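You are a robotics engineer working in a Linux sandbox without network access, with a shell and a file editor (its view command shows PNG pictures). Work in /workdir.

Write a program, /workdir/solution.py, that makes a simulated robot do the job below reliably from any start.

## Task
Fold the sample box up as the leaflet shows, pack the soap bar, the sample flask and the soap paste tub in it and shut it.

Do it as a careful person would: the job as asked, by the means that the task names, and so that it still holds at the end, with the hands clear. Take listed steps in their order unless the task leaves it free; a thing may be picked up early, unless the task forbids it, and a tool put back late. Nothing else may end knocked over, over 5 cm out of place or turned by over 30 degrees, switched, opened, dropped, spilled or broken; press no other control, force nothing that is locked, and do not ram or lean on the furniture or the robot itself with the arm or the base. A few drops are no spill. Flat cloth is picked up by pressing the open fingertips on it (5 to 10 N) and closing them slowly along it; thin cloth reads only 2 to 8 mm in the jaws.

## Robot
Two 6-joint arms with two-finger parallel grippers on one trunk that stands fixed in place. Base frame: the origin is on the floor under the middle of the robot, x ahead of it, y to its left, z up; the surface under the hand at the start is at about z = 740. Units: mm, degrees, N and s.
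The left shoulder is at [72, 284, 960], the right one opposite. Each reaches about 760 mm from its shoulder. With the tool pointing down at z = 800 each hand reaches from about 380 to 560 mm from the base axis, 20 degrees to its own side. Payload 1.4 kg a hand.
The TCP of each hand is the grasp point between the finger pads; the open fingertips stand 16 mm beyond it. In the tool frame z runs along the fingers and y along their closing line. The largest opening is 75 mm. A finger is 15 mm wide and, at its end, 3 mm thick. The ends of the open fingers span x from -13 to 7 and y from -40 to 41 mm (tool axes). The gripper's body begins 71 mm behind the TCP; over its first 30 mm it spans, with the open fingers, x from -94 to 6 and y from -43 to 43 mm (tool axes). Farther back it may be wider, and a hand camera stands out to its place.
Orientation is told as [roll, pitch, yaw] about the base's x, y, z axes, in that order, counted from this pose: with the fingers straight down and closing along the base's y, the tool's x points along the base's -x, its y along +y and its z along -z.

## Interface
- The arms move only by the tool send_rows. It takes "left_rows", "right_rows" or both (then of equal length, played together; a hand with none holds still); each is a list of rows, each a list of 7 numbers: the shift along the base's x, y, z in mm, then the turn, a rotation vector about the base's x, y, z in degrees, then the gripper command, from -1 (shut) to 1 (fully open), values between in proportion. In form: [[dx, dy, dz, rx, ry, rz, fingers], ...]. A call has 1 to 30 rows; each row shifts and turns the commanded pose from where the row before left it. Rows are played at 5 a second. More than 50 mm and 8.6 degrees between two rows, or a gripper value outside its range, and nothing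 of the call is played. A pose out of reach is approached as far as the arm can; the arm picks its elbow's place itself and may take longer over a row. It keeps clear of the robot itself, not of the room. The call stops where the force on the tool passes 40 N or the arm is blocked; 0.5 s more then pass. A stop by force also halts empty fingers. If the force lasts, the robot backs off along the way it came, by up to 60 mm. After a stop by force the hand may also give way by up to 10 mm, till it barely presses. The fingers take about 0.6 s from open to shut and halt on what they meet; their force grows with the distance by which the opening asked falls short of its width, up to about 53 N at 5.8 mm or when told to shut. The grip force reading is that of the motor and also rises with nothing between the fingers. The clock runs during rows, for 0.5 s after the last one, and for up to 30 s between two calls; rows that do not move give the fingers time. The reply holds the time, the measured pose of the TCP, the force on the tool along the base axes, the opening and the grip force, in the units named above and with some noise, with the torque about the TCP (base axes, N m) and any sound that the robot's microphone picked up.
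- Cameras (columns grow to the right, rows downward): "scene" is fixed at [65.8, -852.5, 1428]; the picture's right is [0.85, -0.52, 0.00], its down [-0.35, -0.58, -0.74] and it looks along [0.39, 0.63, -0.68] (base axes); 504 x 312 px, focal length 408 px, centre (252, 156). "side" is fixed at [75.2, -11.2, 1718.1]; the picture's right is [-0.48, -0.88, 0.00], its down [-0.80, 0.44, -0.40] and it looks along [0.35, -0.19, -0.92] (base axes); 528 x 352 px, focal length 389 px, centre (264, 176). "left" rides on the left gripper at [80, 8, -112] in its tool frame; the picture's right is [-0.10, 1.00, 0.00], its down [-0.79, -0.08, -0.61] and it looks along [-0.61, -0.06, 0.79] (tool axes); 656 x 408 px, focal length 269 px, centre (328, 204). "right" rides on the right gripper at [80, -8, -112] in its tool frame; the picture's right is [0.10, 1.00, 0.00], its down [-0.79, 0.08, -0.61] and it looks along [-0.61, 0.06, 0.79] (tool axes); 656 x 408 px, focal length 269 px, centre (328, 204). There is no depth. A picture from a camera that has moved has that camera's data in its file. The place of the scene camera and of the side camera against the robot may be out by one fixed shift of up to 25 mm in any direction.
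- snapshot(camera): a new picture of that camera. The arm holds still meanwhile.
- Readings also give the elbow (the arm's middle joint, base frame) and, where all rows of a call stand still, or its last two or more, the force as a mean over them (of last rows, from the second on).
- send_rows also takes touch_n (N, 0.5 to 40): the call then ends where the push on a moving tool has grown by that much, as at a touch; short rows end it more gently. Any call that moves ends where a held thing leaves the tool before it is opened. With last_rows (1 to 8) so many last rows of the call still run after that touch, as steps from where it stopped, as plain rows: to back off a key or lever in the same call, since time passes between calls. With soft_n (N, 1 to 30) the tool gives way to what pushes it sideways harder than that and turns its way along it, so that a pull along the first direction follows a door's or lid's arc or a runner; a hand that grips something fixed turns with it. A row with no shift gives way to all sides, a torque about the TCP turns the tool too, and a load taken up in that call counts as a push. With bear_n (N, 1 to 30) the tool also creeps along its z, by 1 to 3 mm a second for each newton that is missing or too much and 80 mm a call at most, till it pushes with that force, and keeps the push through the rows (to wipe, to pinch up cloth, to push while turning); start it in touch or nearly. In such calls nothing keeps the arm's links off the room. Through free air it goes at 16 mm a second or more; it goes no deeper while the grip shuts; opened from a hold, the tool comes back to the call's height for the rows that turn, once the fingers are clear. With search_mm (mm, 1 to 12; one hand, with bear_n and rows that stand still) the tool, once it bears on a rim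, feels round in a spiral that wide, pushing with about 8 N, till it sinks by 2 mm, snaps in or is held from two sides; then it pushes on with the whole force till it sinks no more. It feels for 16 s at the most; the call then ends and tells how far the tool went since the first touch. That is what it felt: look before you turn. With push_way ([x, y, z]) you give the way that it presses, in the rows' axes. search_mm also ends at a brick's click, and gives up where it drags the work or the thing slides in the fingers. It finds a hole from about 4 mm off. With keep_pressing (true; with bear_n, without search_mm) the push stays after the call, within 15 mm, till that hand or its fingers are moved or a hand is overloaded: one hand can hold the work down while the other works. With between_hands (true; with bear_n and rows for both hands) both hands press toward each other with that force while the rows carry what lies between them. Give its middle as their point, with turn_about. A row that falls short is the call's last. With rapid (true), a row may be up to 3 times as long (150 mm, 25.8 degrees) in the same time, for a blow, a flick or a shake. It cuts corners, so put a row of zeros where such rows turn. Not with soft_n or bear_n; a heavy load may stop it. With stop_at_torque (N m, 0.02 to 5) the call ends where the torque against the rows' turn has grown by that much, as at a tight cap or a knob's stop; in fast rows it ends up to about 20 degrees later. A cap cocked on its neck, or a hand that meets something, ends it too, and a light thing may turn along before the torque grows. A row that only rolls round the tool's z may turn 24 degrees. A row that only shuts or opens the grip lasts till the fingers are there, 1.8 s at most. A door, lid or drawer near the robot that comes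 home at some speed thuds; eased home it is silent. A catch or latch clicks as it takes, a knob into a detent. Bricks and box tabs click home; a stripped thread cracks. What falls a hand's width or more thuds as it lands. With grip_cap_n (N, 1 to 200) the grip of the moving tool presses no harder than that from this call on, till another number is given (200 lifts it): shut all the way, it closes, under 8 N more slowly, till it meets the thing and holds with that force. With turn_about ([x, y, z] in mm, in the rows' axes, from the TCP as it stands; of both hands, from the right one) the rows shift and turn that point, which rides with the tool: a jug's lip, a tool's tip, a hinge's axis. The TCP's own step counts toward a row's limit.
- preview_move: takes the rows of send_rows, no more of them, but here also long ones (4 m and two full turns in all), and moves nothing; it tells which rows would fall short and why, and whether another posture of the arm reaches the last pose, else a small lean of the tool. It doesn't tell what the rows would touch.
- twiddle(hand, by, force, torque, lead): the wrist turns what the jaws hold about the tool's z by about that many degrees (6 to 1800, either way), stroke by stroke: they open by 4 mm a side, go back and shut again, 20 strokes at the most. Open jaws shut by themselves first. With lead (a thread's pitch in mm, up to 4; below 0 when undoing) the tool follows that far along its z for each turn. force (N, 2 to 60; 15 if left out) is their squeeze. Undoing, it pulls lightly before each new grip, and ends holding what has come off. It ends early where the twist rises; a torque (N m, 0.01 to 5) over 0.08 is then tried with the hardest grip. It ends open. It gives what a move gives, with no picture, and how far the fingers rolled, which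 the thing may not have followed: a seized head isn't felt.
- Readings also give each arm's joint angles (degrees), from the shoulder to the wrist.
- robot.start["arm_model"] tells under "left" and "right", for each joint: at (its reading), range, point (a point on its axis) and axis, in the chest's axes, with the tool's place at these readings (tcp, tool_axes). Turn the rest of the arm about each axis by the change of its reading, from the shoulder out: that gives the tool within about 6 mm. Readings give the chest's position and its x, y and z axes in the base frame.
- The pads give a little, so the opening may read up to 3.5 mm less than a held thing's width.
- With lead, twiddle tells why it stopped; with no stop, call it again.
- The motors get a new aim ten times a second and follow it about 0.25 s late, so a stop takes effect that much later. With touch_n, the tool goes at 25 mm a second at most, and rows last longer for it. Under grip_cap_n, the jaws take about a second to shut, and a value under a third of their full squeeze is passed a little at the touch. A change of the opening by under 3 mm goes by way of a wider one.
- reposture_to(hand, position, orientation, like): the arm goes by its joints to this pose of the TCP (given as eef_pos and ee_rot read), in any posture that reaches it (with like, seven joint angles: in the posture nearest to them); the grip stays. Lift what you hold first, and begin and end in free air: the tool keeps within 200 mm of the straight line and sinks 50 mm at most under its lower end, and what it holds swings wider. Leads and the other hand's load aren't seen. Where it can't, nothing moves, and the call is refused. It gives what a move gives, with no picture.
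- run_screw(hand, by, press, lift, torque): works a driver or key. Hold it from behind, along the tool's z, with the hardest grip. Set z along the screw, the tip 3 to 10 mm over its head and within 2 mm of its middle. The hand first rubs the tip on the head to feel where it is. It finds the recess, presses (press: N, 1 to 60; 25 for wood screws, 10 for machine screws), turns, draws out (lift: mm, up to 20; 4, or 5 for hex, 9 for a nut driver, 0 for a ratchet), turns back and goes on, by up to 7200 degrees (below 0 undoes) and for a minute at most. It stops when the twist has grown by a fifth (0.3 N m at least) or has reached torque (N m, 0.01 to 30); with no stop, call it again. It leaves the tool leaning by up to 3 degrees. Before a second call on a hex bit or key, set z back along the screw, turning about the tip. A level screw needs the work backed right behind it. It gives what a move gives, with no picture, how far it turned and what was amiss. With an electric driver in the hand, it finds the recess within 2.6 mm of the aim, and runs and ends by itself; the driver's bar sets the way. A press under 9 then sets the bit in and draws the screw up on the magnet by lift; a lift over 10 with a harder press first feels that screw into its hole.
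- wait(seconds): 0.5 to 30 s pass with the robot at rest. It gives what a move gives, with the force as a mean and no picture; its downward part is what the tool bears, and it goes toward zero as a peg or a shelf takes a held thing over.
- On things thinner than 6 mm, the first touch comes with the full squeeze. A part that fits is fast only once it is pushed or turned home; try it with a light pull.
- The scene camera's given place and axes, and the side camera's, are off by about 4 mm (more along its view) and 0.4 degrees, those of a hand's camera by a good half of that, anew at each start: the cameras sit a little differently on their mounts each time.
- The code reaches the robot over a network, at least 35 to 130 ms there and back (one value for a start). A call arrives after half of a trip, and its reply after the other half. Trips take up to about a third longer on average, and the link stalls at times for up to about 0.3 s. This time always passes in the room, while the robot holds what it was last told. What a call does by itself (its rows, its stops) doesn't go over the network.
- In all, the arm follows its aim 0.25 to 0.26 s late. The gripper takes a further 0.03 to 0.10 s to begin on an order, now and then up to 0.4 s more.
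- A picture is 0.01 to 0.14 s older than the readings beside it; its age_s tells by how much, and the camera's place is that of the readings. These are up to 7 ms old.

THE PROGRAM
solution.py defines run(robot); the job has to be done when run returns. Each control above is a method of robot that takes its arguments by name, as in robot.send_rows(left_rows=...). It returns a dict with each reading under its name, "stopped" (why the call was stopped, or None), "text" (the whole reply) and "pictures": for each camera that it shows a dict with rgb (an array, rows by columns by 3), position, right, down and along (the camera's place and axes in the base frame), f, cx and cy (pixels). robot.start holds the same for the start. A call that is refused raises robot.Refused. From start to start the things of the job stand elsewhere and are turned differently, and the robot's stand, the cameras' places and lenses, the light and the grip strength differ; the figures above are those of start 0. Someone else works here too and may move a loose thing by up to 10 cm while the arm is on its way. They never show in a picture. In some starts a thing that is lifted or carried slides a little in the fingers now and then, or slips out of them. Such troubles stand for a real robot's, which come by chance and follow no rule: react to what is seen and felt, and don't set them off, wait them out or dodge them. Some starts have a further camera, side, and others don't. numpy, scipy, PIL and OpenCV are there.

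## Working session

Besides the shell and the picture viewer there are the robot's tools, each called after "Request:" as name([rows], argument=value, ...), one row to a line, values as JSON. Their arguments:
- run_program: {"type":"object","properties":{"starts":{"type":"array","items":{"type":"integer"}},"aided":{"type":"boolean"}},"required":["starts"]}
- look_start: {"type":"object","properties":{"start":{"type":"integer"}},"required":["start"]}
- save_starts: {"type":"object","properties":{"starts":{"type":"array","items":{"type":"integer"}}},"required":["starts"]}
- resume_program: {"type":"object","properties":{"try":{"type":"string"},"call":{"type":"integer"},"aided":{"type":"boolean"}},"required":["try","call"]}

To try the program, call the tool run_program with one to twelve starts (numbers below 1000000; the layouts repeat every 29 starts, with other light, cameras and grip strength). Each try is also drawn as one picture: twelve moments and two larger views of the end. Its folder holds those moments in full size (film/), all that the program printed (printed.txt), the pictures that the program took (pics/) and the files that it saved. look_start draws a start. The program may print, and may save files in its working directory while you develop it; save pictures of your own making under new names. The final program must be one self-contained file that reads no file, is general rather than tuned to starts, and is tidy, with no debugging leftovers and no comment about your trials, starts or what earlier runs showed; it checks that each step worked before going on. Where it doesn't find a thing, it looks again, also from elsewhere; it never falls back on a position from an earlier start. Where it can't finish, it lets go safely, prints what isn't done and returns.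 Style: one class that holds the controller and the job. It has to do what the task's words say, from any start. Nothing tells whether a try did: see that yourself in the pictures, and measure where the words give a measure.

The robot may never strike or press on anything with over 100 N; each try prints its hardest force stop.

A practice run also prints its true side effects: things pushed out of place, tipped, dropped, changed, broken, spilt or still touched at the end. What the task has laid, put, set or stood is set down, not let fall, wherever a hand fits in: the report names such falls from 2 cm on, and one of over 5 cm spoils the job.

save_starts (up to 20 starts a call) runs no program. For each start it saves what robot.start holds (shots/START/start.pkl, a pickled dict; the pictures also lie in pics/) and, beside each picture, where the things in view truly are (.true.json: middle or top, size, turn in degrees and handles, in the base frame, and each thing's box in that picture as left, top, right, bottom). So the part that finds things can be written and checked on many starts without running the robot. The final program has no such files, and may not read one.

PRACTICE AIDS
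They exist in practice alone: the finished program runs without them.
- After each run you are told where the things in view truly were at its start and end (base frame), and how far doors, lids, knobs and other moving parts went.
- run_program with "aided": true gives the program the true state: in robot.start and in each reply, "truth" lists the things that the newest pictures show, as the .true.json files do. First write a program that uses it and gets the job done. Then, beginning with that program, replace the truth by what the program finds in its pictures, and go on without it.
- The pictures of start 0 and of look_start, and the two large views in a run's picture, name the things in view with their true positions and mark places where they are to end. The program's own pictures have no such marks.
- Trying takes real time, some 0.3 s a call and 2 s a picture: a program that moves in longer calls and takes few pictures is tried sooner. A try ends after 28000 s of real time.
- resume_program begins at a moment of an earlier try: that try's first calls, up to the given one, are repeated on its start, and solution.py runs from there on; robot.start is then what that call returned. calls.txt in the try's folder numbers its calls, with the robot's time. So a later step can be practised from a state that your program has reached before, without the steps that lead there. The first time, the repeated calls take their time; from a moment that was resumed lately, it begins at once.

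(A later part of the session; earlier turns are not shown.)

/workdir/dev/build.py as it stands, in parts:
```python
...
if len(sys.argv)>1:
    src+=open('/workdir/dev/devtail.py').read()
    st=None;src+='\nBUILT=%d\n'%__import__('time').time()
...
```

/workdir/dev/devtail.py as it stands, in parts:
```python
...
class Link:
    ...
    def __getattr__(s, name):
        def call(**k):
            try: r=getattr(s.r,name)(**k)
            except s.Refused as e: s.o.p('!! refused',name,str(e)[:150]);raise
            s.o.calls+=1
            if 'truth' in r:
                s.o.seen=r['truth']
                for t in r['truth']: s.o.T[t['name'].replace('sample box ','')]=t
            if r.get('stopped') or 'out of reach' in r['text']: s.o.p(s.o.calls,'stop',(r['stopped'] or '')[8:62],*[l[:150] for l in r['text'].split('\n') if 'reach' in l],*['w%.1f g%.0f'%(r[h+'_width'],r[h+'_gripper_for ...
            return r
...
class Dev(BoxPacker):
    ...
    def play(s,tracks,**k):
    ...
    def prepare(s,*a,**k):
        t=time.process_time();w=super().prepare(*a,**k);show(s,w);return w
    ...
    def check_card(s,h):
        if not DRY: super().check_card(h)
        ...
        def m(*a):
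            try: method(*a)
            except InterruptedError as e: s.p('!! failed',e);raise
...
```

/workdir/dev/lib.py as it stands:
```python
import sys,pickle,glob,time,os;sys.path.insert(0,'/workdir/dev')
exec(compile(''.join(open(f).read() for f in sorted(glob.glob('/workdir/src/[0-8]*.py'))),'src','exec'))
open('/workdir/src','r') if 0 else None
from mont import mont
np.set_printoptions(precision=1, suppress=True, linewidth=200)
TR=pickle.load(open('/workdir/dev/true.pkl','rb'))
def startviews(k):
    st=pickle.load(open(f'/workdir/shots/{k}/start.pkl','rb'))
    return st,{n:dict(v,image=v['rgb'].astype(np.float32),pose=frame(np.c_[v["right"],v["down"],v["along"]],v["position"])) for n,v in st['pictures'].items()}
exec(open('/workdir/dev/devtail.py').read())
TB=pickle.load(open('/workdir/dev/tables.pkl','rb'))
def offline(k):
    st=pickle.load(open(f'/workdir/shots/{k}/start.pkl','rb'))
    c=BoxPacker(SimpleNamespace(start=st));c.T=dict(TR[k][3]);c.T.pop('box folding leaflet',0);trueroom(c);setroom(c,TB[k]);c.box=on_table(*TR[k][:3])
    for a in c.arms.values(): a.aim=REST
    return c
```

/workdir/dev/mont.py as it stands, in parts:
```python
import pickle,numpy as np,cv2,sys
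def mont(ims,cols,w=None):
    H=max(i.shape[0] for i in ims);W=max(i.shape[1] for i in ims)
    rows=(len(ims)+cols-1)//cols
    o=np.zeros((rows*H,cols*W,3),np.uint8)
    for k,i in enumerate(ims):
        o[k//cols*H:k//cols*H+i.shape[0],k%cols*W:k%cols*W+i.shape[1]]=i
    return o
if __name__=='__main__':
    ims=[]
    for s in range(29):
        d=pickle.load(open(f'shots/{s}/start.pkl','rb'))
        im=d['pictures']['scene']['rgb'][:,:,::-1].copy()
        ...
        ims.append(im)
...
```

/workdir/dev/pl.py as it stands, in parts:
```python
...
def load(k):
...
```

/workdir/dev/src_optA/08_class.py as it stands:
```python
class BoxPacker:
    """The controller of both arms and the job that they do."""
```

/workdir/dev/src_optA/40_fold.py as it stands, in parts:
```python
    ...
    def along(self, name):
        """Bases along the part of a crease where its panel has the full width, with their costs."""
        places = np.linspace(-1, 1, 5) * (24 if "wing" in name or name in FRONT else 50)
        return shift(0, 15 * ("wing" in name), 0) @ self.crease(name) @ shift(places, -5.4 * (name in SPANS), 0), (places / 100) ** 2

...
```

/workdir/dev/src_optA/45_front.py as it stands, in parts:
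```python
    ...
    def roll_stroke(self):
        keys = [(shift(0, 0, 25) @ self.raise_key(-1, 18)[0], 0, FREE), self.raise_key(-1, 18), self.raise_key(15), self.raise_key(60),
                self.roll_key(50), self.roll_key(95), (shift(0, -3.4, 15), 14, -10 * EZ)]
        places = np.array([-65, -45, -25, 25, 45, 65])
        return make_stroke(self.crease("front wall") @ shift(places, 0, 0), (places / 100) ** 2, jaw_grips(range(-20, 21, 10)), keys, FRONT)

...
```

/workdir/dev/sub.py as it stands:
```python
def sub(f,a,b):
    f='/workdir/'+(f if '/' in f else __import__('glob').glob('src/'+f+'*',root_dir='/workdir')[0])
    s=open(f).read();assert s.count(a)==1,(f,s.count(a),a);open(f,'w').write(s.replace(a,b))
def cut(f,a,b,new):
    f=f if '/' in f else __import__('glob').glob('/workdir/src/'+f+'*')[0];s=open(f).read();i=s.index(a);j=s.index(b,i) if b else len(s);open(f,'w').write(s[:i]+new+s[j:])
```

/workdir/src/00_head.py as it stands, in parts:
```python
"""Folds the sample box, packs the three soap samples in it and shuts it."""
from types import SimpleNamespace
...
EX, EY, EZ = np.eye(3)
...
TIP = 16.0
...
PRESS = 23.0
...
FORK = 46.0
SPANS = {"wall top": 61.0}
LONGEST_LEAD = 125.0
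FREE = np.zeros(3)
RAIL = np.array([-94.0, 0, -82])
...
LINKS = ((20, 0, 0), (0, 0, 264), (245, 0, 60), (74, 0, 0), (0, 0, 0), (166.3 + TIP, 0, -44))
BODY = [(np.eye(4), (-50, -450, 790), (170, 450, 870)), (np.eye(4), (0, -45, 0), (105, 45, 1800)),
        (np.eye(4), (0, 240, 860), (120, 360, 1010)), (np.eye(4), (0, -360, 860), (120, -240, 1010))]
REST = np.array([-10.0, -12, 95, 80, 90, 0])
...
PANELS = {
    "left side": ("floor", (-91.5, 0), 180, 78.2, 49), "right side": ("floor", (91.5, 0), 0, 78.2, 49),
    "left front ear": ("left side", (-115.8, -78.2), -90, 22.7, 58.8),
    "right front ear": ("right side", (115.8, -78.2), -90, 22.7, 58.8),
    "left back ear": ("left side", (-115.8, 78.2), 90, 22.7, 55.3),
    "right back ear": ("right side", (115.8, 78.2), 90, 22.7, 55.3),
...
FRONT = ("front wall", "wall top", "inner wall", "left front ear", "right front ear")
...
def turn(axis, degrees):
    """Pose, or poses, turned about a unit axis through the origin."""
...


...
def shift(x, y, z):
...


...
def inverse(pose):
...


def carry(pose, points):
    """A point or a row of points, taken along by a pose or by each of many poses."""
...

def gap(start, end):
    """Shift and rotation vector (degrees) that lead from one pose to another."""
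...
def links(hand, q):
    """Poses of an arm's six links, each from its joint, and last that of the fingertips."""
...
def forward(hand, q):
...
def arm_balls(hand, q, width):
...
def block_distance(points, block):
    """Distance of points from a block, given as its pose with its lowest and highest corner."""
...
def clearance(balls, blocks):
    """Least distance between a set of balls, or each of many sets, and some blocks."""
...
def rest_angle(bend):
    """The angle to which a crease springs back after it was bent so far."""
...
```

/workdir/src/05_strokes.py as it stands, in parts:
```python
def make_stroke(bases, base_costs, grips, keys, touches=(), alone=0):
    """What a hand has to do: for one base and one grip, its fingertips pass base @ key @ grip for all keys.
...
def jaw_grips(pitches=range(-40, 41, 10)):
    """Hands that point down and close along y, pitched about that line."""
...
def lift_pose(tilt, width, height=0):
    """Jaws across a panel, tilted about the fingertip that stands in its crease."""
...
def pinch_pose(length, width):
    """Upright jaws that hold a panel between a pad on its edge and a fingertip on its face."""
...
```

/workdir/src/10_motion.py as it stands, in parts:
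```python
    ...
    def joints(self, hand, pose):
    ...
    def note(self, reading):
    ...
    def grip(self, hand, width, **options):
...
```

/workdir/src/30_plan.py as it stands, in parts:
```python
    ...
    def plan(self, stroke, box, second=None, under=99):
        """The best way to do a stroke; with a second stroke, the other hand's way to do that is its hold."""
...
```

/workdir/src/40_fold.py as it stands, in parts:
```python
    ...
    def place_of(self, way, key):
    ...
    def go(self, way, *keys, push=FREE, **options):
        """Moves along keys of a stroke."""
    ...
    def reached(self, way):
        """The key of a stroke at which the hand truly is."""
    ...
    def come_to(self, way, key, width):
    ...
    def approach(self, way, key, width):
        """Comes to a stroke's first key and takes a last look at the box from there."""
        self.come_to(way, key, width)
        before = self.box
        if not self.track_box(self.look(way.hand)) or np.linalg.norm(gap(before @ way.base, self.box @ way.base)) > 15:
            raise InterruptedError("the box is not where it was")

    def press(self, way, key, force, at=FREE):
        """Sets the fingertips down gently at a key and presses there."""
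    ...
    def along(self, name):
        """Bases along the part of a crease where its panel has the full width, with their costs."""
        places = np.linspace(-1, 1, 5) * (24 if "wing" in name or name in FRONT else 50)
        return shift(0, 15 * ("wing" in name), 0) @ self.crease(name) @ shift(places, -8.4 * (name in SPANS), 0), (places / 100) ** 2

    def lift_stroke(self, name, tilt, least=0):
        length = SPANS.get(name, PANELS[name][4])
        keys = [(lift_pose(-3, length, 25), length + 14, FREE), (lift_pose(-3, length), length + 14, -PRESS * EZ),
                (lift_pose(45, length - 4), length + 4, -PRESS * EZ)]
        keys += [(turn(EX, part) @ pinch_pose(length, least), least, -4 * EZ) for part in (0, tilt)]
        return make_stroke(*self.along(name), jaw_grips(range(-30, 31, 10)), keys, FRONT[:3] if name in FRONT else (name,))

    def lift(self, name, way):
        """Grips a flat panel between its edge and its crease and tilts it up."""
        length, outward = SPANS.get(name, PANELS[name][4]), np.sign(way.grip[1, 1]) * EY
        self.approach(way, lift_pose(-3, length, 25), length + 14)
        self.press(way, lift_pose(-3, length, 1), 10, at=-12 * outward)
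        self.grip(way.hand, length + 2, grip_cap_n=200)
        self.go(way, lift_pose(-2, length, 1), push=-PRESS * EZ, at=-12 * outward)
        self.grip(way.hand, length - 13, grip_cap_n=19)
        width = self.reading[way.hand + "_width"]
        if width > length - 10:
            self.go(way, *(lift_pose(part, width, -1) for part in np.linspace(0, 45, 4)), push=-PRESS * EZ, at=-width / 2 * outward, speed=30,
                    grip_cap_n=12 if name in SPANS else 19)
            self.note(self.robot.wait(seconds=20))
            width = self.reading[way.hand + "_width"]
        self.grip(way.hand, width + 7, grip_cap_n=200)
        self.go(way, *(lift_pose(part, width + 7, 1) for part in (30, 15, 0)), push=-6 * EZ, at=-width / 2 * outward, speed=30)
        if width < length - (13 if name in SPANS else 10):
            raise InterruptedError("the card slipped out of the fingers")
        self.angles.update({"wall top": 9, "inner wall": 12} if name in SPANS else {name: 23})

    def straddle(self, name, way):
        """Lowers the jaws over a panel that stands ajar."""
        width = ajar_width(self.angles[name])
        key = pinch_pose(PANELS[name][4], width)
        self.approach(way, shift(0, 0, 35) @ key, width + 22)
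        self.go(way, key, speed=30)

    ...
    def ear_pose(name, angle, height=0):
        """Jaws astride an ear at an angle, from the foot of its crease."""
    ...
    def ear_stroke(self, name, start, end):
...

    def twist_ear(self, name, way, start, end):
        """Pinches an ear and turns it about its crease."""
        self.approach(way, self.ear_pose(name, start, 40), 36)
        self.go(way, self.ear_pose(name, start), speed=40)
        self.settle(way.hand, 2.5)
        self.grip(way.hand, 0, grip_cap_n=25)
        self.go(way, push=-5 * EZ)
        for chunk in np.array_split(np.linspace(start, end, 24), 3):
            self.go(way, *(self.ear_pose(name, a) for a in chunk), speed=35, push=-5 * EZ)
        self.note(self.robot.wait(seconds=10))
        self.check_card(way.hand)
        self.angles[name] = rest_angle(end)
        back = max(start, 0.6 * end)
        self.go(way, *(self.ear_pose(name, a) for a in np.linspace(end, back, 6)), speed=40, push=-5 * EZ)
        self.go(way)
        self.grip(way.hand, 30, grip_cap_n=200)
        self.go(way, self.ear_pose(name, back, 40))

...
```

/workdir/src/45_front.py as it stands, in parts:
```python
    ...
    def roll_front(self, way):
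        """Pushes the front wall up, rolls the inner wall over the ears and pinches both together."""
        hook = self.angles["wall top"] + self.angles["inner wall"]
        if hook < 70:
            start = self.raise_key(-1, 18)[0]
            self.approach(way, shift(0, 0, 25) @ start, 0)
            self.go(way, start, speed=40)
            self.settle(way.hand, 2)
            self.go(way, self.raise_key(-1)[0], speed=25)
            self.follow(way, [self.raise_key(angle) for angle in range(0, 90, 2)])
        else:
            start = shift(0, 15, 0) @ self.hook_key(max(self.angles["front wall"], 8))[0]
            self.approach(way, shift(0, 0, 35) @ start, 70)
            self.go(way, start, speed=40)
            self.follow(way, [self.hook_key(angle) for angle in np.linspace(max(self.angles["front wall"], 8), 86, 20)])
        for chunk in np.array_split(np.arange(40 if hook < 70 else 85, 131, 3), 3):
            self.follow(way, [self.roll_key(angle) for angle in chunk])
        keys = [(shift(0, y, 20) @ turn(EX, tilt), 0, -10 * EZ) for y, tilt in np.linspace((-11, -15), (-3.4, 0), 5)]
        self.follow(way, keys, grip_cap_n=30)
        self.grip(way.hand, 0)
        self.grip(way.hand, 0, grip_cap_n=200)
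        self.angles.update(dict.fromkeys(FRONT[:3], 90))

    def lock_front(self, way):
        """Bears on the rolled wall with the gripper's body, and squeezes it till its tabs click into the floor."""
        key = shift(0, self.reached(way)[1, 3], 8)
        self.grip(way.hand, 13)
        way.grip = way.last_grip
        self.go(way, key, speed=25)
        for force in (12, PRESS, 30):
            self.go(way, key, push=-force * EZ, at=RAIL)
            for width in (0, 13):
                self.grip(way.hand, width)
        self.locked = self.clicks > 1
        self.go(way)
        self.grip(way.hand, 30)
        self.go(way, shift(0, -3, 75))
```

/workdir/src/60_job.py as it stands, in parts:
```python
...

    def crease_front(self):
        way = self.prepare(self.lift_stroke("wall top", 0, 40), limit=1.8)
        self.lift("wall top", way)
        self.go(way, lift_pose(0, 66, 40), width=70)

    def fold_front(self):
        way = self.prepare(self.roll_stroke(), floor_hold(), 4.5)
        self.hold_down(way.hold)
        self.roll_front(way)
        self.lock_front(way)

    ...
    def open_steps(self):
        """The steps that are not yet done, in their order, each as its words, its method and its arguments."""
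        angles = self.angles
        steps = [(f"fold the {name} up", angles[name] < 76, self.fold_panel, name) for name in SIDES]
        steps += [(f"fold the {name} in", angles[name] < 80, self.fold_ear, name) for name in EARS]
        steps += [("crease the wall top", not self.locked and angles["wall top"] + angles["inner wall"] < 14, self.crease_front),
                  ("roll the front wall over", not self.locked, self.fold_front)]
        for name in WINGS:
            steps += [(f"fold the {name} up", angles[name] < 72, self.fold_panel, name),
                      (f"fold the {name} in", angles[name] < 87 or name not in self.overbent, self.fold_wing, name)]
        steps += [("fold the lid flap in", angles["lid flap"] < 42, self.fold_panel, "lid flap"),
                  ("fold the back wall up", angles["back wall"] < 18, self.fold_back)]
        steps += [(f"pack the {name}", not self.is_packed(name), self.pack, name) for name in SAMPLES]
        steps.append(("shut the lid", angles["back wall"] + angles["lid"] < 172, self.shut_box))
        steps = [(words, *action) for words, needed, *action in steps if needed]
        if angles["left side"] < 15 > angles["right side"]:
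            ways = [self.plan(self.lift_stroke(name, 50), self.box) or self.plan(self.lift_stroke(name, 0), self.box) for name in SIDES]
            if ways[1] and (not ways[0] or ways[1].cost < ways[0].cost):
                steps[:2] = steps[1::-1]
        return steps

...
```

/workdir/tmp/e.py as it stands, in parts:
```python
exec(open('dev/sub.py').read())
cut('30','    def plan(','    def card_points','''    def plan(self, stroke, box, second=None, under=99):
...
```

```bash
cd /workdir; export W=120; dev/st 084_start0 1 | sed -n 2,12p; dev/st 084_start3 1 | sed -n 2,12p; dev/st 084_start13 14 | sed -n 2,11p; dev/st 084_start0 10 | sed -n 12,30p;  dev/st 084_start11 12 | tail -26 | head -21
```

```text
 way right cost 2.13 base [91.5 0. 1.4] z [-0. 0.2 -1.] x [-0. -1. -0.2]
40  R[116 0 26] e[-1.8 1.5 -1.3] F[-4 -2 0] w62.9 g0
42  R[116 0 8] e[-0.8 1.9 1.] F[1 0 2] w62.9 g0
43  R[116 0 2] e[-1.1 1.8 1.6] F[0 0 7] w63.0 g0
44  R[116 0 2] e[-1.5 1.7 1.] F[-3 -2 14] w62.6 g0
45  R[116 0 2] e[1.5 2.4 0.4] F[-1 -1 14] w51.4 g2 box(326 -168 741 y-3 t0)
46  R[116 0 2] e[0.3 1.7 -1.8] F[4 2 19] w50.8 g0
47  R[116 0 2] e[0.1 1.8 -1.9] F[0 -1 19] w49.1 g15
48  R[108 0 18] e[-7. -2.4 -9.3] F[-1 0 22] w34.9 g0 Rs=7
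50  R[108 0 18] e[-4.3 -2.4 -5.8] F[0 0 21] w40.4 g0
51  R[112 0 3] e[5.1 2.2 0.8] F[-3 -1 7] w41.6 g0 Rs=3 box(327 -168 746 y-3 t3) bw=1
 way left cost 1.65 base [91.5 0. 1.4] z [0. -0.2 -1.] x [-0. 1. -0.2]
39  L[116 0 26] e[-2.2 -1.1 -1.4] F[-5 2 1] w63.3 g0
41  L[116 0 8] e[-1.8 -1.6 -0.1] F[0 0 2] w63.3 g0
42  L[116 0 2] e[-3.5 -0.5 -0.1] F[-6 3 6] w63.0 g0
43  L[116 0 2] e[-3.4 0. -1.1] F[-1 0 12] w63.1 g0
44  L[116 0 2] e[-1.2 -0.6 -2.] F[-6 3 13] w51.0 g1 box(434 201 741 y22 t0)
45  L[116 0 2] e[-1.9 0.4 -4.8] F[0 1 17] w50.9 g1
46  L[116 0 2] e[-1.8 0.4 -4.8] F[3 -1 17] w49.7 g15
47 stop in row 13 (left hand): the arm was blocked (hand on so w39.7 g0 w75.2 g0 Rs=20
49  L[110 0 21] e[0. 0. 0.] F[0 0 0] w36.2 g0
51  L[110 0 21] e[0.6 0.9 0.1] F[0 -1 0] w43.0 g0
 way left cost 0.26 base [87. 222. 1.4] z [0. -0.2 -1.] x [-0. 1. -0.2]
405  L[107 222 26] e[-1.8 -0.4 -0.] F[0 1 2] w53.0 g0
407  L[107 222 8] e[-1.9 0.1 1.7] F[0 0 2] w53.0 g0
408  L[107 222 2] e[-3.1 2.3 1.9] F[1 1 6] w53.0 g0 box(491 16 742 y53 t0)
409  L[107 222 2] e[-3.5 2.6 1.1] F[-1 2 15] w52.9 g0
410  L[107 222 2] e[1.1 2.2 0.3] F[-1 2 15] w40.7 g0
411  L[107 222 3] e[1.9 3.9 -2.] F[1 -1 18] w40.5 g0
412  L[107 222 3] e[2.2 3.8 -2.] F[1 -1 16] w27.2 g3
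413  L[107 222 3] e[2.7 3.6 -2.2] F[0 -1 16] w33.8 g0 box(491 15 742 y53 t0)
414  L[104 222 3] e[5.6 4.2 -1.5] F[-2 3 6] w34.0 g0
257  R[-45 -89 66] e[-1.8 9.7 0.9] F[5 -3 -1] w57.5 g0 Rfe=88 Rs=82 fw=81 iw=52 wt=11
258  R[-45 -74 50] e[-0.3 10.1 -4.] F[-1 -1 6] w57.5 g2 Rfe=89 box(375 -159 741 y9 t0) fw=88 iw=72 wt=15
259  R[-45 -68 36] e[1.7 4.3 -12.2] F[2 -1 2] w48.5 g3 Lfe=90 Rfe=90 fw=89 iw=106
260  R[-45 -71 25] e[1.8 3.3 -6.1] F[2 -1 6] w36.4 g4 Ls=85 Rs=85 iw=113 wt=24
261  R[-45 -78 22] e[1.9 5.7 -7.] F[-2 -1 0] w23.6 g18 Ls=86 Rs=86 fw=90 iw=117 wt=39
262  R[-45 -78 22] e[2.2 1.2 -7.2] F[0 -1 2] w13.3 g17 Ls=87 Rs=87 fw=91 iw=123 wt=48
263  R[-45 -78 22] e[2.2 -1.2 -7.5] F[-1 0 2] w8.2 g40 Ls=88 Rs=88 box(375 -159 741 y10 t0) iw=122 wt=57
264  R[-45 -78 22] e[3.9 0.2 -8.] F[-2 0 0] w12.5 g8 iw=123 wt=51
265  R[-45 -79 10] e[5. 3.1 2.8] F[-6 0 3] w15.8 g1 fw=90 iw=120 wt=50
266  R[-45 -79 10] e[4.4 2.1 2.2] F[-3 1 15] w13.7 g5 iw=121 wt=52
267  R[-45 -79 10] e[4.1 0.7 1.7] F[-1 1 14] w8.8 g53 fw=91 iw=123 wt=57
268  R[-45 -79 10] e[4.1 1.4 2.] F[-3 0 15] w12.5 g0 iw=116 wt=59
269  R[-45 -79 10] e[2. 1.2 0.7] F[-2 0 24] w12.8 g2 fw=90 iw=106 wt=69
270  R[-45 -79 10] e[2.4 0.3 0.4] F[-3 1 25] w8.6 g54 iw=109 wt=71
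271  R[-45 -79 10] e[1.7 1. -0.8] F[-2 1 24] w12.8 g0 heard: click, click Ls=89 Rs=89 fw=91 iw=96 wt=83
272  R[-45 -79 10] e[-1.2 1. -4.3] F[1 0 29] w12.8 g1 iw=94 wt=87
273  R[-45 -79 10] e[-1.1 -0. -4.5] F[-2 1 28] w9.1 g53 fw=90 iw=91 wt=90
274  R[-45 -79 10] e[-1.1 0.2 -4.6] F[0 0 29] w12.8 g0 iw=90
275  R[-45 -79 10] e[3.9 -0.1 -0.9] F[0 -1 6] w12.8 g0 fw=89
316  L[65 -78 22] e[8.7 -0.5 -14.1] F[-6 -1 -1] w8.6 g35
317  L[65 -78 22] e[8.8 0.2 -13.8] F[-6 -1 0] w12.9 g1 fw=90 iw=117 wt=58
318  L[65 -80 10] e[0.7 3. 2.] F[11 0 1] w13.0 g2 iw=119 wt=55
319  L[65 -80 10] e[2.7 2.7 2.4] F[4 0 14] w13.1 g2 iw=116 wt=59
320  L[65 -80 10] e[3.1 1.1 2.5] F[4 0 14] w8.6 g48 fw=91 iw=119 wt=61
321  L[65 -80 10] e[3. 2. 1.8] F[6 1 15] w12.5 g0 Rfe=91 iw=110 wt=66
322  L[65 -80 10] e[6.1 1.8 1.4] F[2 0 24] w12.6 g0 Rfe=90 fw=90 iw=107 wt=69
323  L[65 -80 10] e[4.7 0.4 1.8] F[7 1 25] w8.8 g52 iw=110 wt=70
324  L[65 -80 10] e[5.8 0.6 0.4] F[3 0 23] w12.6 g0 heard: click, click Lfe=91 Ls=89 Rfe=91 Rs=89 fw=91 iw=98 wt=82
325  L[65 -80 10] e[9.2 0.7 -3.7] F[1 -1 29] w13.0 g0 iw=91 wt=89
326 stop in row 1 (left hand): the arm was blocked; the command w8.8 g52 w0.0 g38 Lfe=90 Rfe=90 box(437 68 742 y156 t0) 
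329  R[6 31 7] e[1.2 3.6 -3.3] F[1 1 19] w0.0 g38 box(438 68 741 y156 t0)
329  L[67 -81 13] e[-0.6 0.1 -0.4] F[-4 -1 0] w8.7 g52
330  L[67 -81 13] e[-2. -0.1 0.4] F[1 1 0] w12.6 g0 fw=89 iw=91 wt=89
331  L[67 -81 13] e[-2. -0.1 0.4] F[0 -1 0] w12.6 g0
332  L[67 -81 13] e[-3.4 -0. -0.6] F[-2 0 0] w30.2 g0
!! leeway left -5 [21.5 66.8 40.1 92.7 90.9 -2.5]
333  L[65 -79 77] e[-30.8 -1.5 -16.2] F[0 0 -1] w30.2 g0
334  R[6 31 7] e[0.3 -0.3 -0.2] F[0 1 2] w0.0 g37
!! leeway left -4 [19.1 60.8 44.3 91.8 90.8 -2.3]
335  L[257 -187 305] e[1.8 0.6 2.7] F[-2 -1 2] w30.2 g0
```

```bash
cd /workdir; grep -h " stop " runs/084*/log.txt | cut -c1-260 | sed -E 's/ w[0-9.]+ g[0-9]+.*//' ; python3 - <<'E'
exec(open('dev/lib.py').read())
R=[]
for d in glob.glob('runs/08[34]*'):
    f=open(d+'/moves.pk','rb')
    while 1:
        try: h,fn,q0,q1,qs,way,push,miss,n=pickle.load(f)
        except EOFError: break
        g=gap(forward(h,q1)@shift(0,0,-TIP),forward(h,qs)@shift(0,0,-TIP));R.append((np.linalg.norm(g[:3]),np.linalg.norm(g[3:]),d[-7:],h,(qs-q1).round(),qs.round(),n))
R.sort(key=lambda r:-r[0]);[print('%.0f %.0f'%r[:2],*r[2:]) for r in R[:12:2]]
R.sort(key=lambda r:-r[1]);[print('%.0f %.0f'%r[:2],*r[2:]) for r in R[:6:2]]
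E
sed -n '47,48p' runs/084_start3/calls.txt | cut -c1-300
```

```text
481 stop in row 5 (left hand): the arm was blocked (hand on som
507 stop in row 5 (left hand): the arm was blocked (hand on som
181 stop  left hand out of reach, approached as far as the arm can: row 14 (row 14: the arm would meet the robot's body; short by 10.0 mm and 4.0 degrees)
190 stop  left hand out of reach, approached as far as the arm can: row 14 (row 14: the arm would meet the robot's body; short by 12.0 mm and 4.0 degrees)
199 stop  left hand out of reach, approached as far as the arm can: row 14 (row 14: the arm would meet the robot's body; short by 11.0 mm and 4.0 degrees)
326 stop in row 1 (left hand): the arm was blocked; the command
480 stop  left hand out of reach, approached as far as the arm can: row 15 (row 15: the arm would meet the robot's body; short by 6.0 mm and 2.0 degrees)
489 stop  left hand out of reach, approached as far as the arm can: row 15 (row 15: the arm would meet the robot's body; short by 6.0 mm and 2.0 degrees)
499 stop  left hand out of reach, approached as far as the arm can: row 15 (row 15: the arm would meet the robot's body; short by 5.0 mm and 2.0 degrees)
297 stop in row 10 (right hand): the held thing left the tool; 
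300 stop in row 5 (left hand): the arm was blocked; the command
310 stop in row 2 (right hand): the held thing left the tool; t
375 stop in row 13 (left hand): the arm was blocked (hand on so
397 stop in row 13 (left hand): the arm was blocked (hand on so
420 stop in row 13 (left hand): the arm was blocked (hand on so
47 stop in row 13 (left hand): the arm was blocked (hand on so
133 18 _start0 left [-0.  9.  5.  3. -4.  1.] [ 67.  79.  53.  52.  92. -46.] 5
130 22 start13 right [ 0.  7.  5.  9. -9.  3.] [ 47.  57. 104.   1. 117. -32.] 1
129 24 start17 left [-0.  6.  3. 14. -7.  3.] [ 36.  44. 134. -16. 101. -64.] 1
127 25 _start0 right [-0.  6.  4. 15. -6.  3.] [ 31.  39. 147. -21.  99. -64.] 1
127 21 _start4 left [ 0.  7.  4. 10.  5. -2.] [ 42.  49. 117.  -6.  83.  46.] 5
126 21 _start4 left [-0.  6.  4. 11.  4. -2.] [ 42.  48. 117.  -6.  83.  46.] 5
128 25 _start0 right [-0.  6.  3. 16. -7.  3.] [ 31.  39. 146. -21.  98. -65.] 1
129 24 start17 left [-0.  6.  3. 14. -7.  3.] [ 36.  44. 134. -16. 101. -64.] 1
130 24 start11 right [  0.   8.   4.  10. -12.   3.] [ 48.  52. 115.   2. 112. -42.] 1
47 120.9 s send_rows
48 122.2 s reposture_to
```

```bash
cd /workdir; export W=130; dev/st 084_start2 13 | grep -B4 -A1 " stop"; dev/st 084_start0 16 | tail -24 | head -19;  dev/st 084_start1 7 | sed -n 1,4p; python3 - <<'E'
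exec(open('dev/lib.py').read())
for d,m,mk in(('084_start1','6',lambda c:c.plan(c.ear_stroke('left back ear',39,150),c.box)),('084_start11','17',lambda c:c.plan(c.lift_stroke('lid flap',12),c.box)),('084_start2','13',lambda c:c.plan(c.lift_stroke('wall top',0,40),c.box))):
    c=BoxPacker.__new__(BoxPacker);c.__dict__.update(pickle.load(open(f'runs/{d}/state_{m}.pkl','rb')))
    w=mk(c)
    if w:
        print(d,w.hand,w.q[0],w.q[2]);B=arm_balls(w.hand,np.linspace(REST,w.q[0],8),50)
        print([clearance(B,[b]).round() for b in BODY][:3])
        print(links(w.hand,w.q[0])[3][:3,3],links(w.hand,w.q[0])[4][:3,3],links(w.hand,w.q[0])[6][:3,[3,2,0]].T.ravel(),B[0][-1,29])
E
```

```text
371  L[12 -153 3] e[-0.9 0.3 -2.] F[0 1 12] w74.7 g0
372  L[12 -153 3] e[-0.7 -0.4 -2.4] F[0 0 13] w64.1 g6 box(345 216 742 y80 t0) bw=0 fw=-0
373  L[12 -153 3] e[-0.8 0.7 -4.5] F[-1 -4 19] w64.1 g6 wt=1
374  L[12 -153 3] e[-0.8 0.2 -4.4] F[0 -3 19] w62.6 g15 iw=1
375 stop in row 13 (left hand): the arm was blocked (hand on so w47.9 g0 w30.4 g0 Rfe=88 box(342 216 742 y80 t0) fw=0 iw=-1 wt=5
377  L[12 -143 20] e[0. 0. 0.] F[-1 -1 1] w47.9 g0
432  R[-5 68 132] e[-0.1 1.2 -4.3] F[1 0 1] w75.0 g0
434  R[-93 -108 314] e[-0. 0.8 -1.6] F[-1 0 -3] w75.0 g0
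 way right cost 3.86 base [0. 0. 0.] z [0.2 0. -1.] x [-0. -1. -0.]
 way left cost 0.93 base [-45. 35. 2.8] z [0.2 -0.3 -0.9] x [0.5 0.8 -0.2]
435  L[-45 30 29] e[-6.7 -0.9 -0.7] F[-2 7 0] w0.1 g39
437  L[-45 30 10] e[-5.2 -2.7 2.8] F[0 -1 1] w0.1 g40
438  L[-45 30 10] e[-0.3 -2.6 3.2] F[0 -3 -1] w0.1 g39
439  L[-45 30 10] e[-0.2 -0.9 0.9] F[0 -6 -1] w0.1 g39
440  L[-45 30 4] e[-0.7 3.2 -1.5] F[-1 1 6] w0.1 g40 box(349 -221 741 y11 t0) bw=0
441  L[-45 30 4] e[-1.5 7.4 -4.6] F[-3 4 25] w0.1 g39
442  R[83 192 50] e[-0.9 2.6 -3.7] F[-4 -1 1] w30.4 g0
444  R[83 192 20] e[-0. 2.4 -1.1] F[0 1 2] w30.4 g0
445  R[83 192 20] e[-0.9 1.7 -3.3] F[-1 0 4] w2.2 g32 Rw=101
446  R[83 112 109] e[0.7 9. -7.4] F[4 7 -1] w2.2 g33 Rbe=86 Rw=100 box(347 -227 742 y8 t0) bw=49 lid=13
448  R[83 165 76] e[2.4 -2.3 -4.6] F[-4 -1 -2] w2.3 g33 Rw=101 box(346 -228 741 y8 t0) bw=30 lid=0
449  R[83 165 76] e[-0.9 -0.5 -5.5] F[-4 -1 -1] w30.2 g0 bw=14 lid=-1
450  R[83 143 110] e[1.2 0.4 -4.] F[0 0 -3] w30.2 g0
451  L[-45 30 4] e[0.6 0.5 -1.9] F[-2 0 7] w0.1 g39 box(347 -228 741 y8 t0)
452  R[-93 -108 314] e[-0.7 1.3 -1.7] F[0 1 -3] w30.2 g0
== STEP 7 fold the left back ear in
181 stop left hand out of reach, approached as far as the arm can: row 14 (row 14: the arm would meet the robot's body; short by 1
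183  L[-63 104 79] e[0. 0. 0.] F[1 0 0] w35.5 g0
!! failed the arm was stopped on its way
084_start11 left [ 48.   17.  137.7  29.8  99.4 -45.5] [ 32.7  54.9  93.5  76.2  79.7 -69.9]
[array([185., 187., 181., 149., 117.,  81.,  48.,  14.]), array([207., 213., 212., 199., 182., 158., 132.,  91.]), array([45., 47., 48., 48., 48., 46., 44., 42.])]
[ 231.4  109.8 1016.6] [227.5 114.1 942.8] [243.  187.7 771.    0.1   0.2  -1.    0.1   1.    0.2] [238.8 248.  917.2]
084_start2 left [ 14.3  52.2  74.9  56.3  79.5 -85.7] [ 16.5  32.6 140.8 -37.8  84.3 -85.1]
[array([185., 188., 187., 183., 175., 164., 150., 135.]), array([207., 214., 215., 213., 210., 206., 201., 195.]), array([45., 48., 47., 43., 37., 34., 33., 34.])]
[ 505.9  186.4 1022. ] [501.6 187.5 948.2] [490.  200.6 761.4  -0.1  -0.2  -1.    0.2   1.   -0.2] [517. 304. 878.]
```

```bash
cd /workdir; export W=130; dev/st 084_start3 11 | grep -A7 "fw=[5-9][0-9]" | head -9; python3 - <<'E'
exec(open('dev/lib.py').read())
for d in sorted(glob.glob('runs/084*')):
    last={}
    for f in sorted(glob.glob(d+'/v*.pkl')):
        v=pickle.load(open(f,'rb'))
        for t in v['seen']:
            n=t['name']
            if 'sample box' in n: continue
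            if n in last and np.abs(np.subtract(last[n][0],t['centre'])).max()>1.5: print(d[-7:],n,last[n][1],f[-14:-4],np.subtract(t['centre'],last[n][0]))
            last[n]=t['centre'],f[-14:-4]
for d in('084_start1','084_start11'):
    f=open(f'runs/{d}/moves.pk','rb');o=[]
    while 1:
        try: h,fn,q0,q1,qs,way,push,miss,n=pickle.load(f)
        except EOFError: break
        B=arm_balls(h,qs,50);c=block_distance(B[0],BODY[0])-B[1]
        if c.min()<30: o.append('%s%d b%d %s'%('S' if np.abs(qs-q1).max()<.3 else '',c.min(),c.argmin(),B[0][c.argmin()].round()))
    print(d,o[:3],o[-3:])
E
```

```text
280  R[45 -89 66] e[-1.3 5.9 7.7] F[1 -7 3] w58.2 g1 Rfe=86 box(361 222 741 y-21 t0) fw=62 iw=5 wt=27
281  R[45 -74 50] e[-4.3 16. 23.2] F[-1 -8 12] w56.1 g0 Lfe=95 Rfe=95 fw=91 iw=4
282  R[45 -68 36] e[-4.4 21.3 30.2] F[-1 -6 15] w49.6 g9 Lfe=143 Ls=71 Rfe=149 Rs=72 fw=103 iw=1 wt=36
283  R[45 -71 25] e[-5.8 34. 29.3] F[0 -3 14] w35.7 g0 Lfe=156 Ls=65 Rfe=156 Rs=65 fw=108 iw=6 wt=66
284  R[45 -78 22] e[-5.5 32.9 -3.4] F[-1 -3 8] w0.0 g44 Lfe=171 Ls=64 Rfe=171 Rs=64 fw=105 iw=10 wt=119
285  R[45 -78 22] e[-6.5 15.5 -13.3] F[1 -3 6] w0.0 g44 Lfe=159 Ls=65 Rfe=159 Rs=65 box(361 221 741 y-21 t0) fw=74 iw=11 wt=149
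286  R[45 -78 22] e[-6.5 15. -13.5] F[0 -2 5] w0.0 g45 fw=73
287  R[45 -78 22] e[-6.6 15.8 -13.1] F[1 2 5] w12.8 g0 Lfe=150 Rfe=150 fw=60 wt=155
288  R[45 -65 10] e[-4.2 4.8 2.5] F[0 -5 1] w13.1 g0 Lfe=149 Rfe=149
_start2 soap bar /v195_left v210_scene [ 45. -12.   0.]
_start2 box folding leaflet v190_scene v210_scene [ 7. 19.  0.]
_start2 soap bar /v239_left /v260_left [-18. 101.   0.]
_start2 soap paste tub /v239_left /v260_left [46. 44.  0.]
_start2 soap bar /v294_left v310_scene [ 0. 37.  0.]
start23 soap bar /v236_left v245_scene [4. 1. 0.]
start23 soap bar /v271_left v286_scene [45. 18.  0.]
start23 sample flask /v271_left v286_scene [26. 29.  0.]
start23 soap paste tub /v271_left v286_scene [21. 65.  0.]
084_start1 ['6 b22 [191. 135. 864.]', '28 b2 [203.  37. 894.]', '18 b29 [210.  72. 878.]'] ['11 b2 [193. 258. 847.]', '10 b0 [194. 183. 871.]', '11 b0 [195. 183. 872.]']
084_start11 ['22 b22 [206. 172. 868.]', '27 b29 [218. 242. 883.]', '25 b29 [217. 242. 865.]'] ['14 b10 [197.  94. 847.]', '10 b10 [192. 106. 828.]', '13 b10 [195.  97. 847.]']
```

```bash
cd /workdir; export W=140; dev/st 084_start2 7 | head -13; dev/st 084_start23 9 | head -11; python3 - <<'E'
exec(open('dev/lib.py').read())
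fs=['084_start2/v190_scene','084_start2/v210_scene','084_start23/v266_scene','084_start23/v286_scene']
im=[pickle.load(open(f'runs/{f}.pkl','rb'))['rgb'] for f in fs]
cv2.imwrite('tmp/m.png',np.vstack([np.hstack([cv2.resize(i,(504,312)) for i in im[k:k+2]]) for k in(0,2)])[...,::-1])
for d,m,k in(('084_start2','6',2),('084_start23','8',23)):
    c=BoxPacker.__new__(BoxPacker);c.__dict__.update(pickle.load(open(f'runs/{d}/state_{m}.pkl','rb')))
    print(gap(np.eye(4),c.table),TB[k],gap(np.eye(4),c.off),list(c.items))
E
```

```text
== STEP 7 fold the left back ear in
=to [-235. -60. 10.]
181  L[95 0 61] e[-2.9 3. -2.] F[0 -1 2] w30.4 g0
183  L[95 0 31] e[-0.8 2.3 -0.7] F[-1 0 2] w30.4 g0
184  L[95 0 31] e[0. 1.3 -2.1] F[1 -1 3] w2.3 g31 box(197 316 741 y81 t0)
185  L[139 -46 33] e[2.3 -0.1 -0.2] F[-2 4 1] w2.3 g32 box(283 355 743 y99 t1)
186  L[139 -46 33] e[0.8 -0.4 0.7] F[-2 2 2] w30.4 g0 Rs=82 box(283 355 742 y99 t0) bw=-0
187  L[139 -46 66] e[1.8 -2.3 -0.9] F[1 -1 -3] w30.4 g0
188  R[-686 120 307] e[-3.1 10. -0.7] F[0 0 0] w75.0 g0
189  L[-13 -2 310] e[4.3 -2.1 3.] F[0 1 -1] w30.4 g0
191  L[-10 60 132] e[0.1 1.3 -0.5] F[0 -1 1] w75.3 g0
193  L[-13 -1 310] e[1.4 0.5 1.3] F[-1 1 -2] w75.3 g0
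 way left cost 1.74 base [-91.5 78.2 1.4] z [0. 0.5 -0.9] x [-0. 0.9 0.5]
== STEP 9 fold the left back ear in
=to [-335. -150. -10.]
235  L[-95 -45 60] e[-1.7 3.9 -0.7] F[0 0 1] w29.8 g0
237  L[-95 -45 30] e[-1.4 3.2 0.7] F[0 0 1] w29.8 g0
238  L[-95 -45 30] e[-1.5 2. 0.2] F[1 0 2] w2.0 g32 box(367 211 742 y47 t0) bw=-0
239  L[-16 -68 32] e[1.7 3.2 1.2] F[-1 5 0] w2.0 g32 Ls=82 box(381 258 743 y80 t1) bw=0 fw=1
240  L[-16 -68 32] e[1.2 1.7 1.] F[-2 5 1] w2.0 g32 box(380 257 743 y81 t1)
241  L[-16 -68 32] e[1.7 1.1 1.5] F[1 -1 0] w30.4 g0 box(380 257 742 y81 t0)
242  L[-16 -68 65] e[1.1 -1.7 0.5] F[0 0 -2] w30.4 g0
243  R[-597 -13 309] e[-0.8 2.6 1.] F[0 -1 2] w30.5 g0
244  L[79 89 306] e[0.8 2.8 3.1] F[-1 -3 1] w30.4 g0
[224. 588. 740.   0.   0.  90.] [221.  583.6  90. ] [ 1.3 -1.3  0.   0.   0.  -0.1] ['soap bar', 'sample flask', 'soap paste tub']
[224. 588. 740.   0.   0.  90.] [225.4 577.7  90. ] [-3.3  1.4  0.   0.   0.  -0.4] ['soap bar', 'sample flask', 'soap paste tub']
```

View /workdir/tmp/m.png

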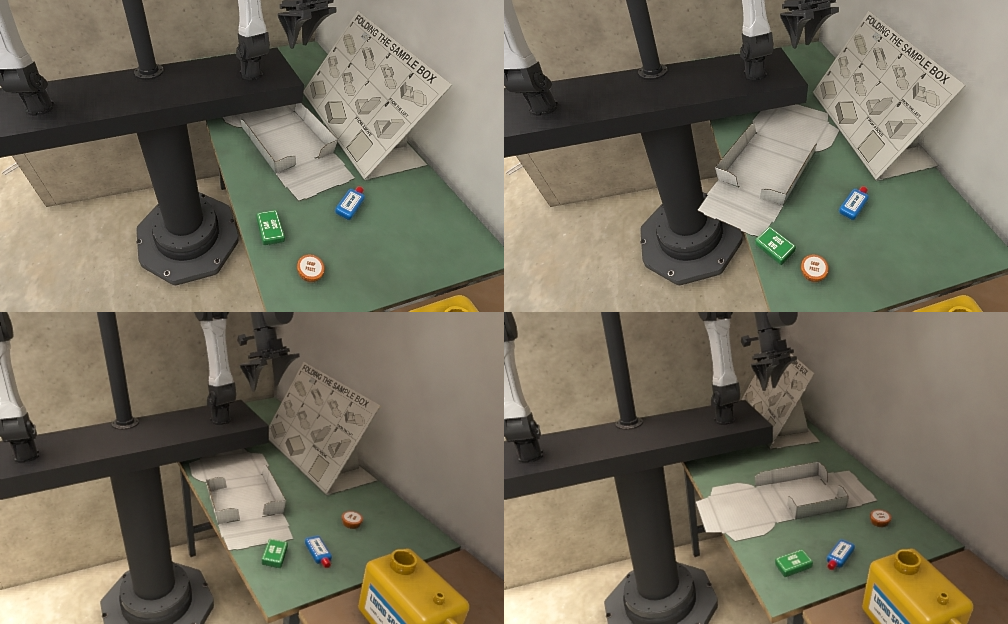

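```bash
cd /workdir; export W=140; dev/st 084_start2 7 | sed -n 14,24p; dev/st 084_start23 10 | sed -n 2,12p; cat > dev/ears.py <<'E'
import sys,glob,re
for d in sorted(sum((glob.glob(f'/workdir/runs/{a}*') for a in sys.argv[1:]),[])):
    o=[];S=open(d+'/log.txt').read().split('== STEP ');b=re.findall(r'box\((-?\d+) (-?\d+) \d+ y(-?\d+)',S[0])[-1]
    for st in S[1:]:
        if '  way' in st:
            B=re.findall(r'box\((-?\d+) (-?\d+) \d+ y(-?\d+)',st.split('  way')[0]);b=B[-1] if B else b
        B=re.findall(r'box\((-?\d+) (-?\d+) \d+ y(-?\d+)',st);e=B[-1] if B else b
        nm=''.join(x[0] for x in st.split('\n')[0].split()[1:] if x not in('the','fold'))
        dd=[int(y)-int(x) for x,y in zip(b,e)]
        if nm.endswith('ei'):
            A=[int(a) for a in re.findall(nm[0].upper()+nm[1:3]+r'=(-?\d+)',st)] or [0];o.append('%s %d>%d y%d'%(nm[:2],max(A),A[-1],dd[2]))
        elif abs(dd[2])>3 or max(map(abs,dd))>15: o.append('%s%s'%(nm,dd))
        b=e
    print(d[-2:],'; '.join(o))
E
python3 dev/ears.py 083 084
```

```text
194  L[-95 115 75] e[1.9 1.8 1.4] F[1 -1 1] w36.2 g0
196  L[-93 115 35] e[1. 1.9 2.6] F[-1 -1 2] w36.2 g0
197  L[-93 115 35] e[-0.1 -1.1 -1.6] F[0 2 1] w36.2 g0
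198  L[-93 115 35] e[0. -1.8 -1.9] F[1 3 2] w2.5 g26 Lbe=0 Ls=87 box(284 355 741 y99 t0) bw=0
199  L[-93 115 35] e[-0.2 -2.8 -2.8] F[0 4 9] w2.5 g26
200  L[-77 111 36] e[-3.3 -2.5 -3.] F[2 3 6] w2.5 g26 Lbe=3 box(318 325 742 y79 t0)
201  L[-63 99 37] e[-22.8 16.1 -5.] F[-7 0 6] w2.9 g28 Lbe=6 Ls=92 box(325 263 742 y58 t1) bw=1 fw=0
202  L[-56 81 37] e[-28.7 38.6 -6.8] F[-11 5 11] w3.7 g28 Lbe=7 box(311 200 747 y33 t3) bw=2 lid=1
204  L[-65 101 37] e[-25.7 -14.7 -5.6] F[-5 -1 12] w2.5 g24 Lbe=-1 box(359 235 747 y46 t3)
205  L[-65 101 37] e[-25.7 -13.9 -5.] F[-6 0 6] w2.5 g24 box(359 236 747 y46 t3)
206  L[-65 101 37] e[-7.6 -5.1 -0.9] F[-1 1 1] w30.7 g0 Ls=83 box(359 235 742 y46 t0) bw=0 fw=-0 lid=-0
270  L[95 115 75] e[1.4 3. -0.6] F[0 0 2] w36.1 g0
272  L[93 115 35] e[0.6 3. -0.2] F[2 -1 2] w36.1 g0
273  L[93 115 35] e[-0.7 0.2 -0.1] F[-1 4 1] w36.1 g0
274  L[93 115 35] e[-1.4 0. -0.1] F[1 4 2] w2.5 g27 Rbe=1 Rs=87 box(379 249 742 y81 t0)
275  L[93 115 35] e[-1.7 -0.4 -0.7] F[0 5 5] w2.5 g27 box(379 249 741 y81 t0)
276  L[67 104 36] e[3.7 -1.3 -1.1] F[2 -4 3] w2.5 g26 Rbe=3 Rs=86 box(434 317 742 y122 t0)
277  L[57 73 37] e[2.3 -6.9 -3.5] F[0 -4 1] w2.6 g27 Rbe=4 Rs=83 box(435 414 742 y171 t0)
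278  L[75 46 36] e[-1. 4.1 -3.6] F[3 -1 1] w2.5 g27 Rs=90 box(320 474 742 y-134 t0) fw=-0
280  L[56 78 37] e[6.3 -1.6 -2.7] F[-2 2 6] w2.5 g26 Rbe=-3 box(416 430 742 y175 t0) fw=0
281  L[56 78 37] e[5.5 -0.2 -1.4] F[-2 2 1] w2.5 g26 box(416 428 742 y174 t0) bw=-0
282  L[56 78 37] e[4.2 1.6 -1.1] F[-1 3 1] w30.5 g0 Rbe=-1 Rs=83
t4 lf 141>81 y9; rf 147>88 y-2; lb 149>89 y0; rb 125>75 y0; rb 148>89 y1; rf 161>96 y11
t0 lf 150>90 y0; rf 143>84 y-5; lb 148>88 y-2; rb 144>85 y5; bwu[-2, -6, -4]; bwu[-12, 3, -4]
t1 lf 148>89 y1; rf 103>61 y-1; rf 149>89 y0; lb 72>39 y-11; lb 0>0 y0; lb 0>0 y0; lb 0>0 y0
11 lf 149>89 y0; rf 64>37 y-1; rf 149>89 y0; lb 79>46 y-4; lb 149>89 y-1; rb 132>74 y16; rb 150>90 y0
13 lf 149>89 y2; rf 104>61 y0; rf 148>89 y-1; lb 122>73 y-1; lb 149>90 y0; rb 123>73 y2; rb 148>89 y2
17 lf 149>90 y0; rf 103>61 y-1; rf 150>89 y0; lb 146>86 y-4; rb 148>89 y1
t2 lf 104>61 y1; lf 148>88 y2; rf 104>61 y-1; rf 140>80 y-10; lb 7>-1 y-53; lb 64>37 y0; lb 147>86 y-4; rb 120>64 y26; rf 149>89 y-1; rb 150>90 y-1
23 lf 112>64 y11; lf 148>88 y1; rf 125>69 y-6; rf 150>90 y1; lb 43>18 y-41; lb 63>36 y-2; lb 148>89 y0; rb 4>-1 y93; rb 147>88 y2
t3 lf 149>88 y2; rf 82>48 y-2; rf 150>90 y0; lb 148>88 y-2; rb 143>85 y5
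```

```bash
cd /workdir; python3 - <<'E'
exec(open('dev/sub.py').read())
sub('00','SPANS = {"wall top": 61.0}\n','')
sub('00','LONGEST_LEAD = 125.0','LONGEST_LEAD = 116.0')
sub('00','(170, 450, 870)','(182, 450, 875)')
sub('40','shift(places, -5.4','shift(places, -8.4') if 0 else None
sub('40','shift(places, -8.4 * (name in SPANS), 0)','shift(places, 0, 0)')
cut('40','    def lift_stroke','    def straddle','''    def lift_stroke(self, name, tilt, least=0):
        length = PANELS[name][4]
        keys = [(lift_pose(-3, length, 25), length + 18, FREE), (lift_pose(-3, length), length + 18, -PRESS * EZ),
                (lift_pose(45, length - 4), length + 4, -PRESS * EZ)]
        keys += [(turn(EX, part) @ pinch_pose(length, least), least, -4 * EZ) for part in (0, tilt)]
        return make_stroke(*self.along(name), jaw_grips(range(-30, 31, 10)), keys, FRONT[:3] if name in FRONT else (name,))

    def lift(self, name, way):
        """Grips a flat panel between its edge and its crease and tilts it up."""
        length, outward = PANELS[name][4], np.sign(way.grip[1, 1]) * EY
        self.approach(way, lift_pose(-3, length, 25), length + 18)
        self.press(way, lift_pose(-3.5, length, 1), 10, at=-16 * outward)
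        self.grip(way.hand, length + 4, grip_cap_n=200)
        self.go(way, lift_pose(-2.5, length, 1), push=-PRESS * EZ, at=-12 * outward)
        self.grip(way.hand, length - 16, grip_cap_n=19)
        width = self.reading[way.hand + "_width"]
        if width > length - 10:
            self.go(way, *(lift_pose(part, width, -1) for part in np.linspace(0, 45, 4)), push=-PRESS * EZ, at=-width / 2 * outward, speed=30)
            self.note(self.robot.wait(seconds=12))
            width = self.reading[way.hand + "_width"]
        self.grip(way.hand, width + 7, grip_cap_n=200)
        self.go(way, lift_pose(0, width + 7, 1), push=-6 * EZ, at=-width / 2 * outward, speed=30)
        if width < length - 10:
            raise InterruptedError("the card slipped out of the fingers")
        self.angles[name] = 23

''')
sub('40','''        self.grip(way.hand, width + 7, grip_cap_n=200)
        self.go(way, lift_pose(0, width + 7, 1), push=-6 * EZ, at=-width / 2 * outward, speed=30)
        if width < length - 10:
            raise InterruptedError("the card slipped out of the fingers")
''','''        self.grip(way.hand, width + 7, grip_cap_n=200)
        if width < length - 10:
            raise InterruptedError("the card slipped out of the fingers")
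        self.go(way, *(lift_pose(part, width + 7, 1) for part in (30, 15, 0)), push=-6 * EZ, at=-width / 2 * outward, speed=30)
''')
cut('40','''        self.grip(way.hand, 0, grip_cap_n=25)
''','''        self.go(way)
        self.grip(way.hand, 30, grip_cap_n=200)
        self.go(way, self.ear_pose''','''        self.grip(way.hand, 0, grip_cap_n=45)
        self.check_card(way.hand)
        back = max(start, 0.6 * end)
        self.bear_round(name, way, [start, *np.arange(start, start + 33, 4)])
        self.angles[name] = start + 30
        self.check_box(way)
        self.bear_round(name, way, np.linspace(start + 34, end, int(end - start - 25) // 4))
        self.note(self.robot.wait(seconds=10))
        self.angles[name] = rest_angle(end)
        self.bear_round(name, way, np.linspace(end, back, 12))
''')
sub('40','''    def twist_ear(''','''    def bear_round(self, name, way, angles):
        """Takes a pinched ear through angles, bearing down on the whole side so that the box does not turn along."""
        middle = carry(self.box, np.r_[np.sign(PANELS[name][1]) * (88, 35), 0])
        poses = [self.place_of(way, self.ear_pose(name, angle)) for angle in angles]
        self.play({way.hand: [(self.joints(way.hand, pose), 0, np.r_[-8 * EZ, carry(inverse(pose), middle)]) for pose in poses]})

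    def twist_ear(''')
sub('40','''        self.come_to(way, key, width)
        before = self.box
''','''        self.come_to(way, key, width)
        self.check_box(way)

    def check_box(self, way):
        before = self.box
''')
cut('45','        key = shift(0, self.reached','','''        key = shift(0, self.reached(way)[1, 3], 8) @ way.last_grip @ inverse(way.grip)
        self.grip(way.hand, 13)
        self.go(way, key, speed=25)
        for force in (14, 23, 25, 27, 27, 27):
            self.go(way, key, push=-force * EZ, at=RAIL)
            self.locked = self.clicks > 1
            self.grip(way.hand, 0)
            self.grip(way.hand, 13)
            if self.locked:
                break
        self.go(way)
        self.grip(way.hand, 30)
        self.go(way, shift(0, -3, 70))

''')
sub('45','''        self.angles.update(dict.fromkeys(FRONT[:3], 90))
''','''        if not 6.5 < self.reading[way.hand + "_width"] < 12:
            raise InterruptedError("the inner wall did not come down")
        self.angles.update(dict.fromkeys(FRONT[:3], 90))
''')
cut('60','    def crease_front','    def fold_front','''    def crease_front(self):
        way = self.prepare(self.lift_stroke("inner wall", 0, 40), limit=1.8)
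        self.lift("inner wall", way)
        self.go(way, lift_pose(0, 56, 40), width=60)

''')
sub('60','"crease the wall top"','"crease the inner wall"')
sub('dev/devtail.py',"(r['stopped'] or '')[8:62]","(r['stopped'] or '')[8:200]")
E
python3 - <<'E'
import pickle,glob,cv2,numpy as np,re
def top(d,step):
    t=open(f'/workdir/runs/{d}/log.txt').read().split(f'MARK {step} ')[0];n,c=re.findall(r'(\d+) look (left|right)',t)[-1];return f'{d}/v{int(n):03d}_{c}'
fs=[top('084_start0',4),top('084_start11',12),top('084_start0',16),top('084_start13',10),top('084_start23',8),'084_start13/v406_left']
im=[pickle.load(open(f'/workdir/runs/{f}.pkl','rb'))['rgb'] for f in fs]
cv2.imwrite('/workdir/tmp/m.png',np.vstack([np.hstack([cv2.resize(i,(656,408)) for i in im[k:k+2]]) for k in(0,2,4)])[...,::-1])
E
```

```text
(no output)
```

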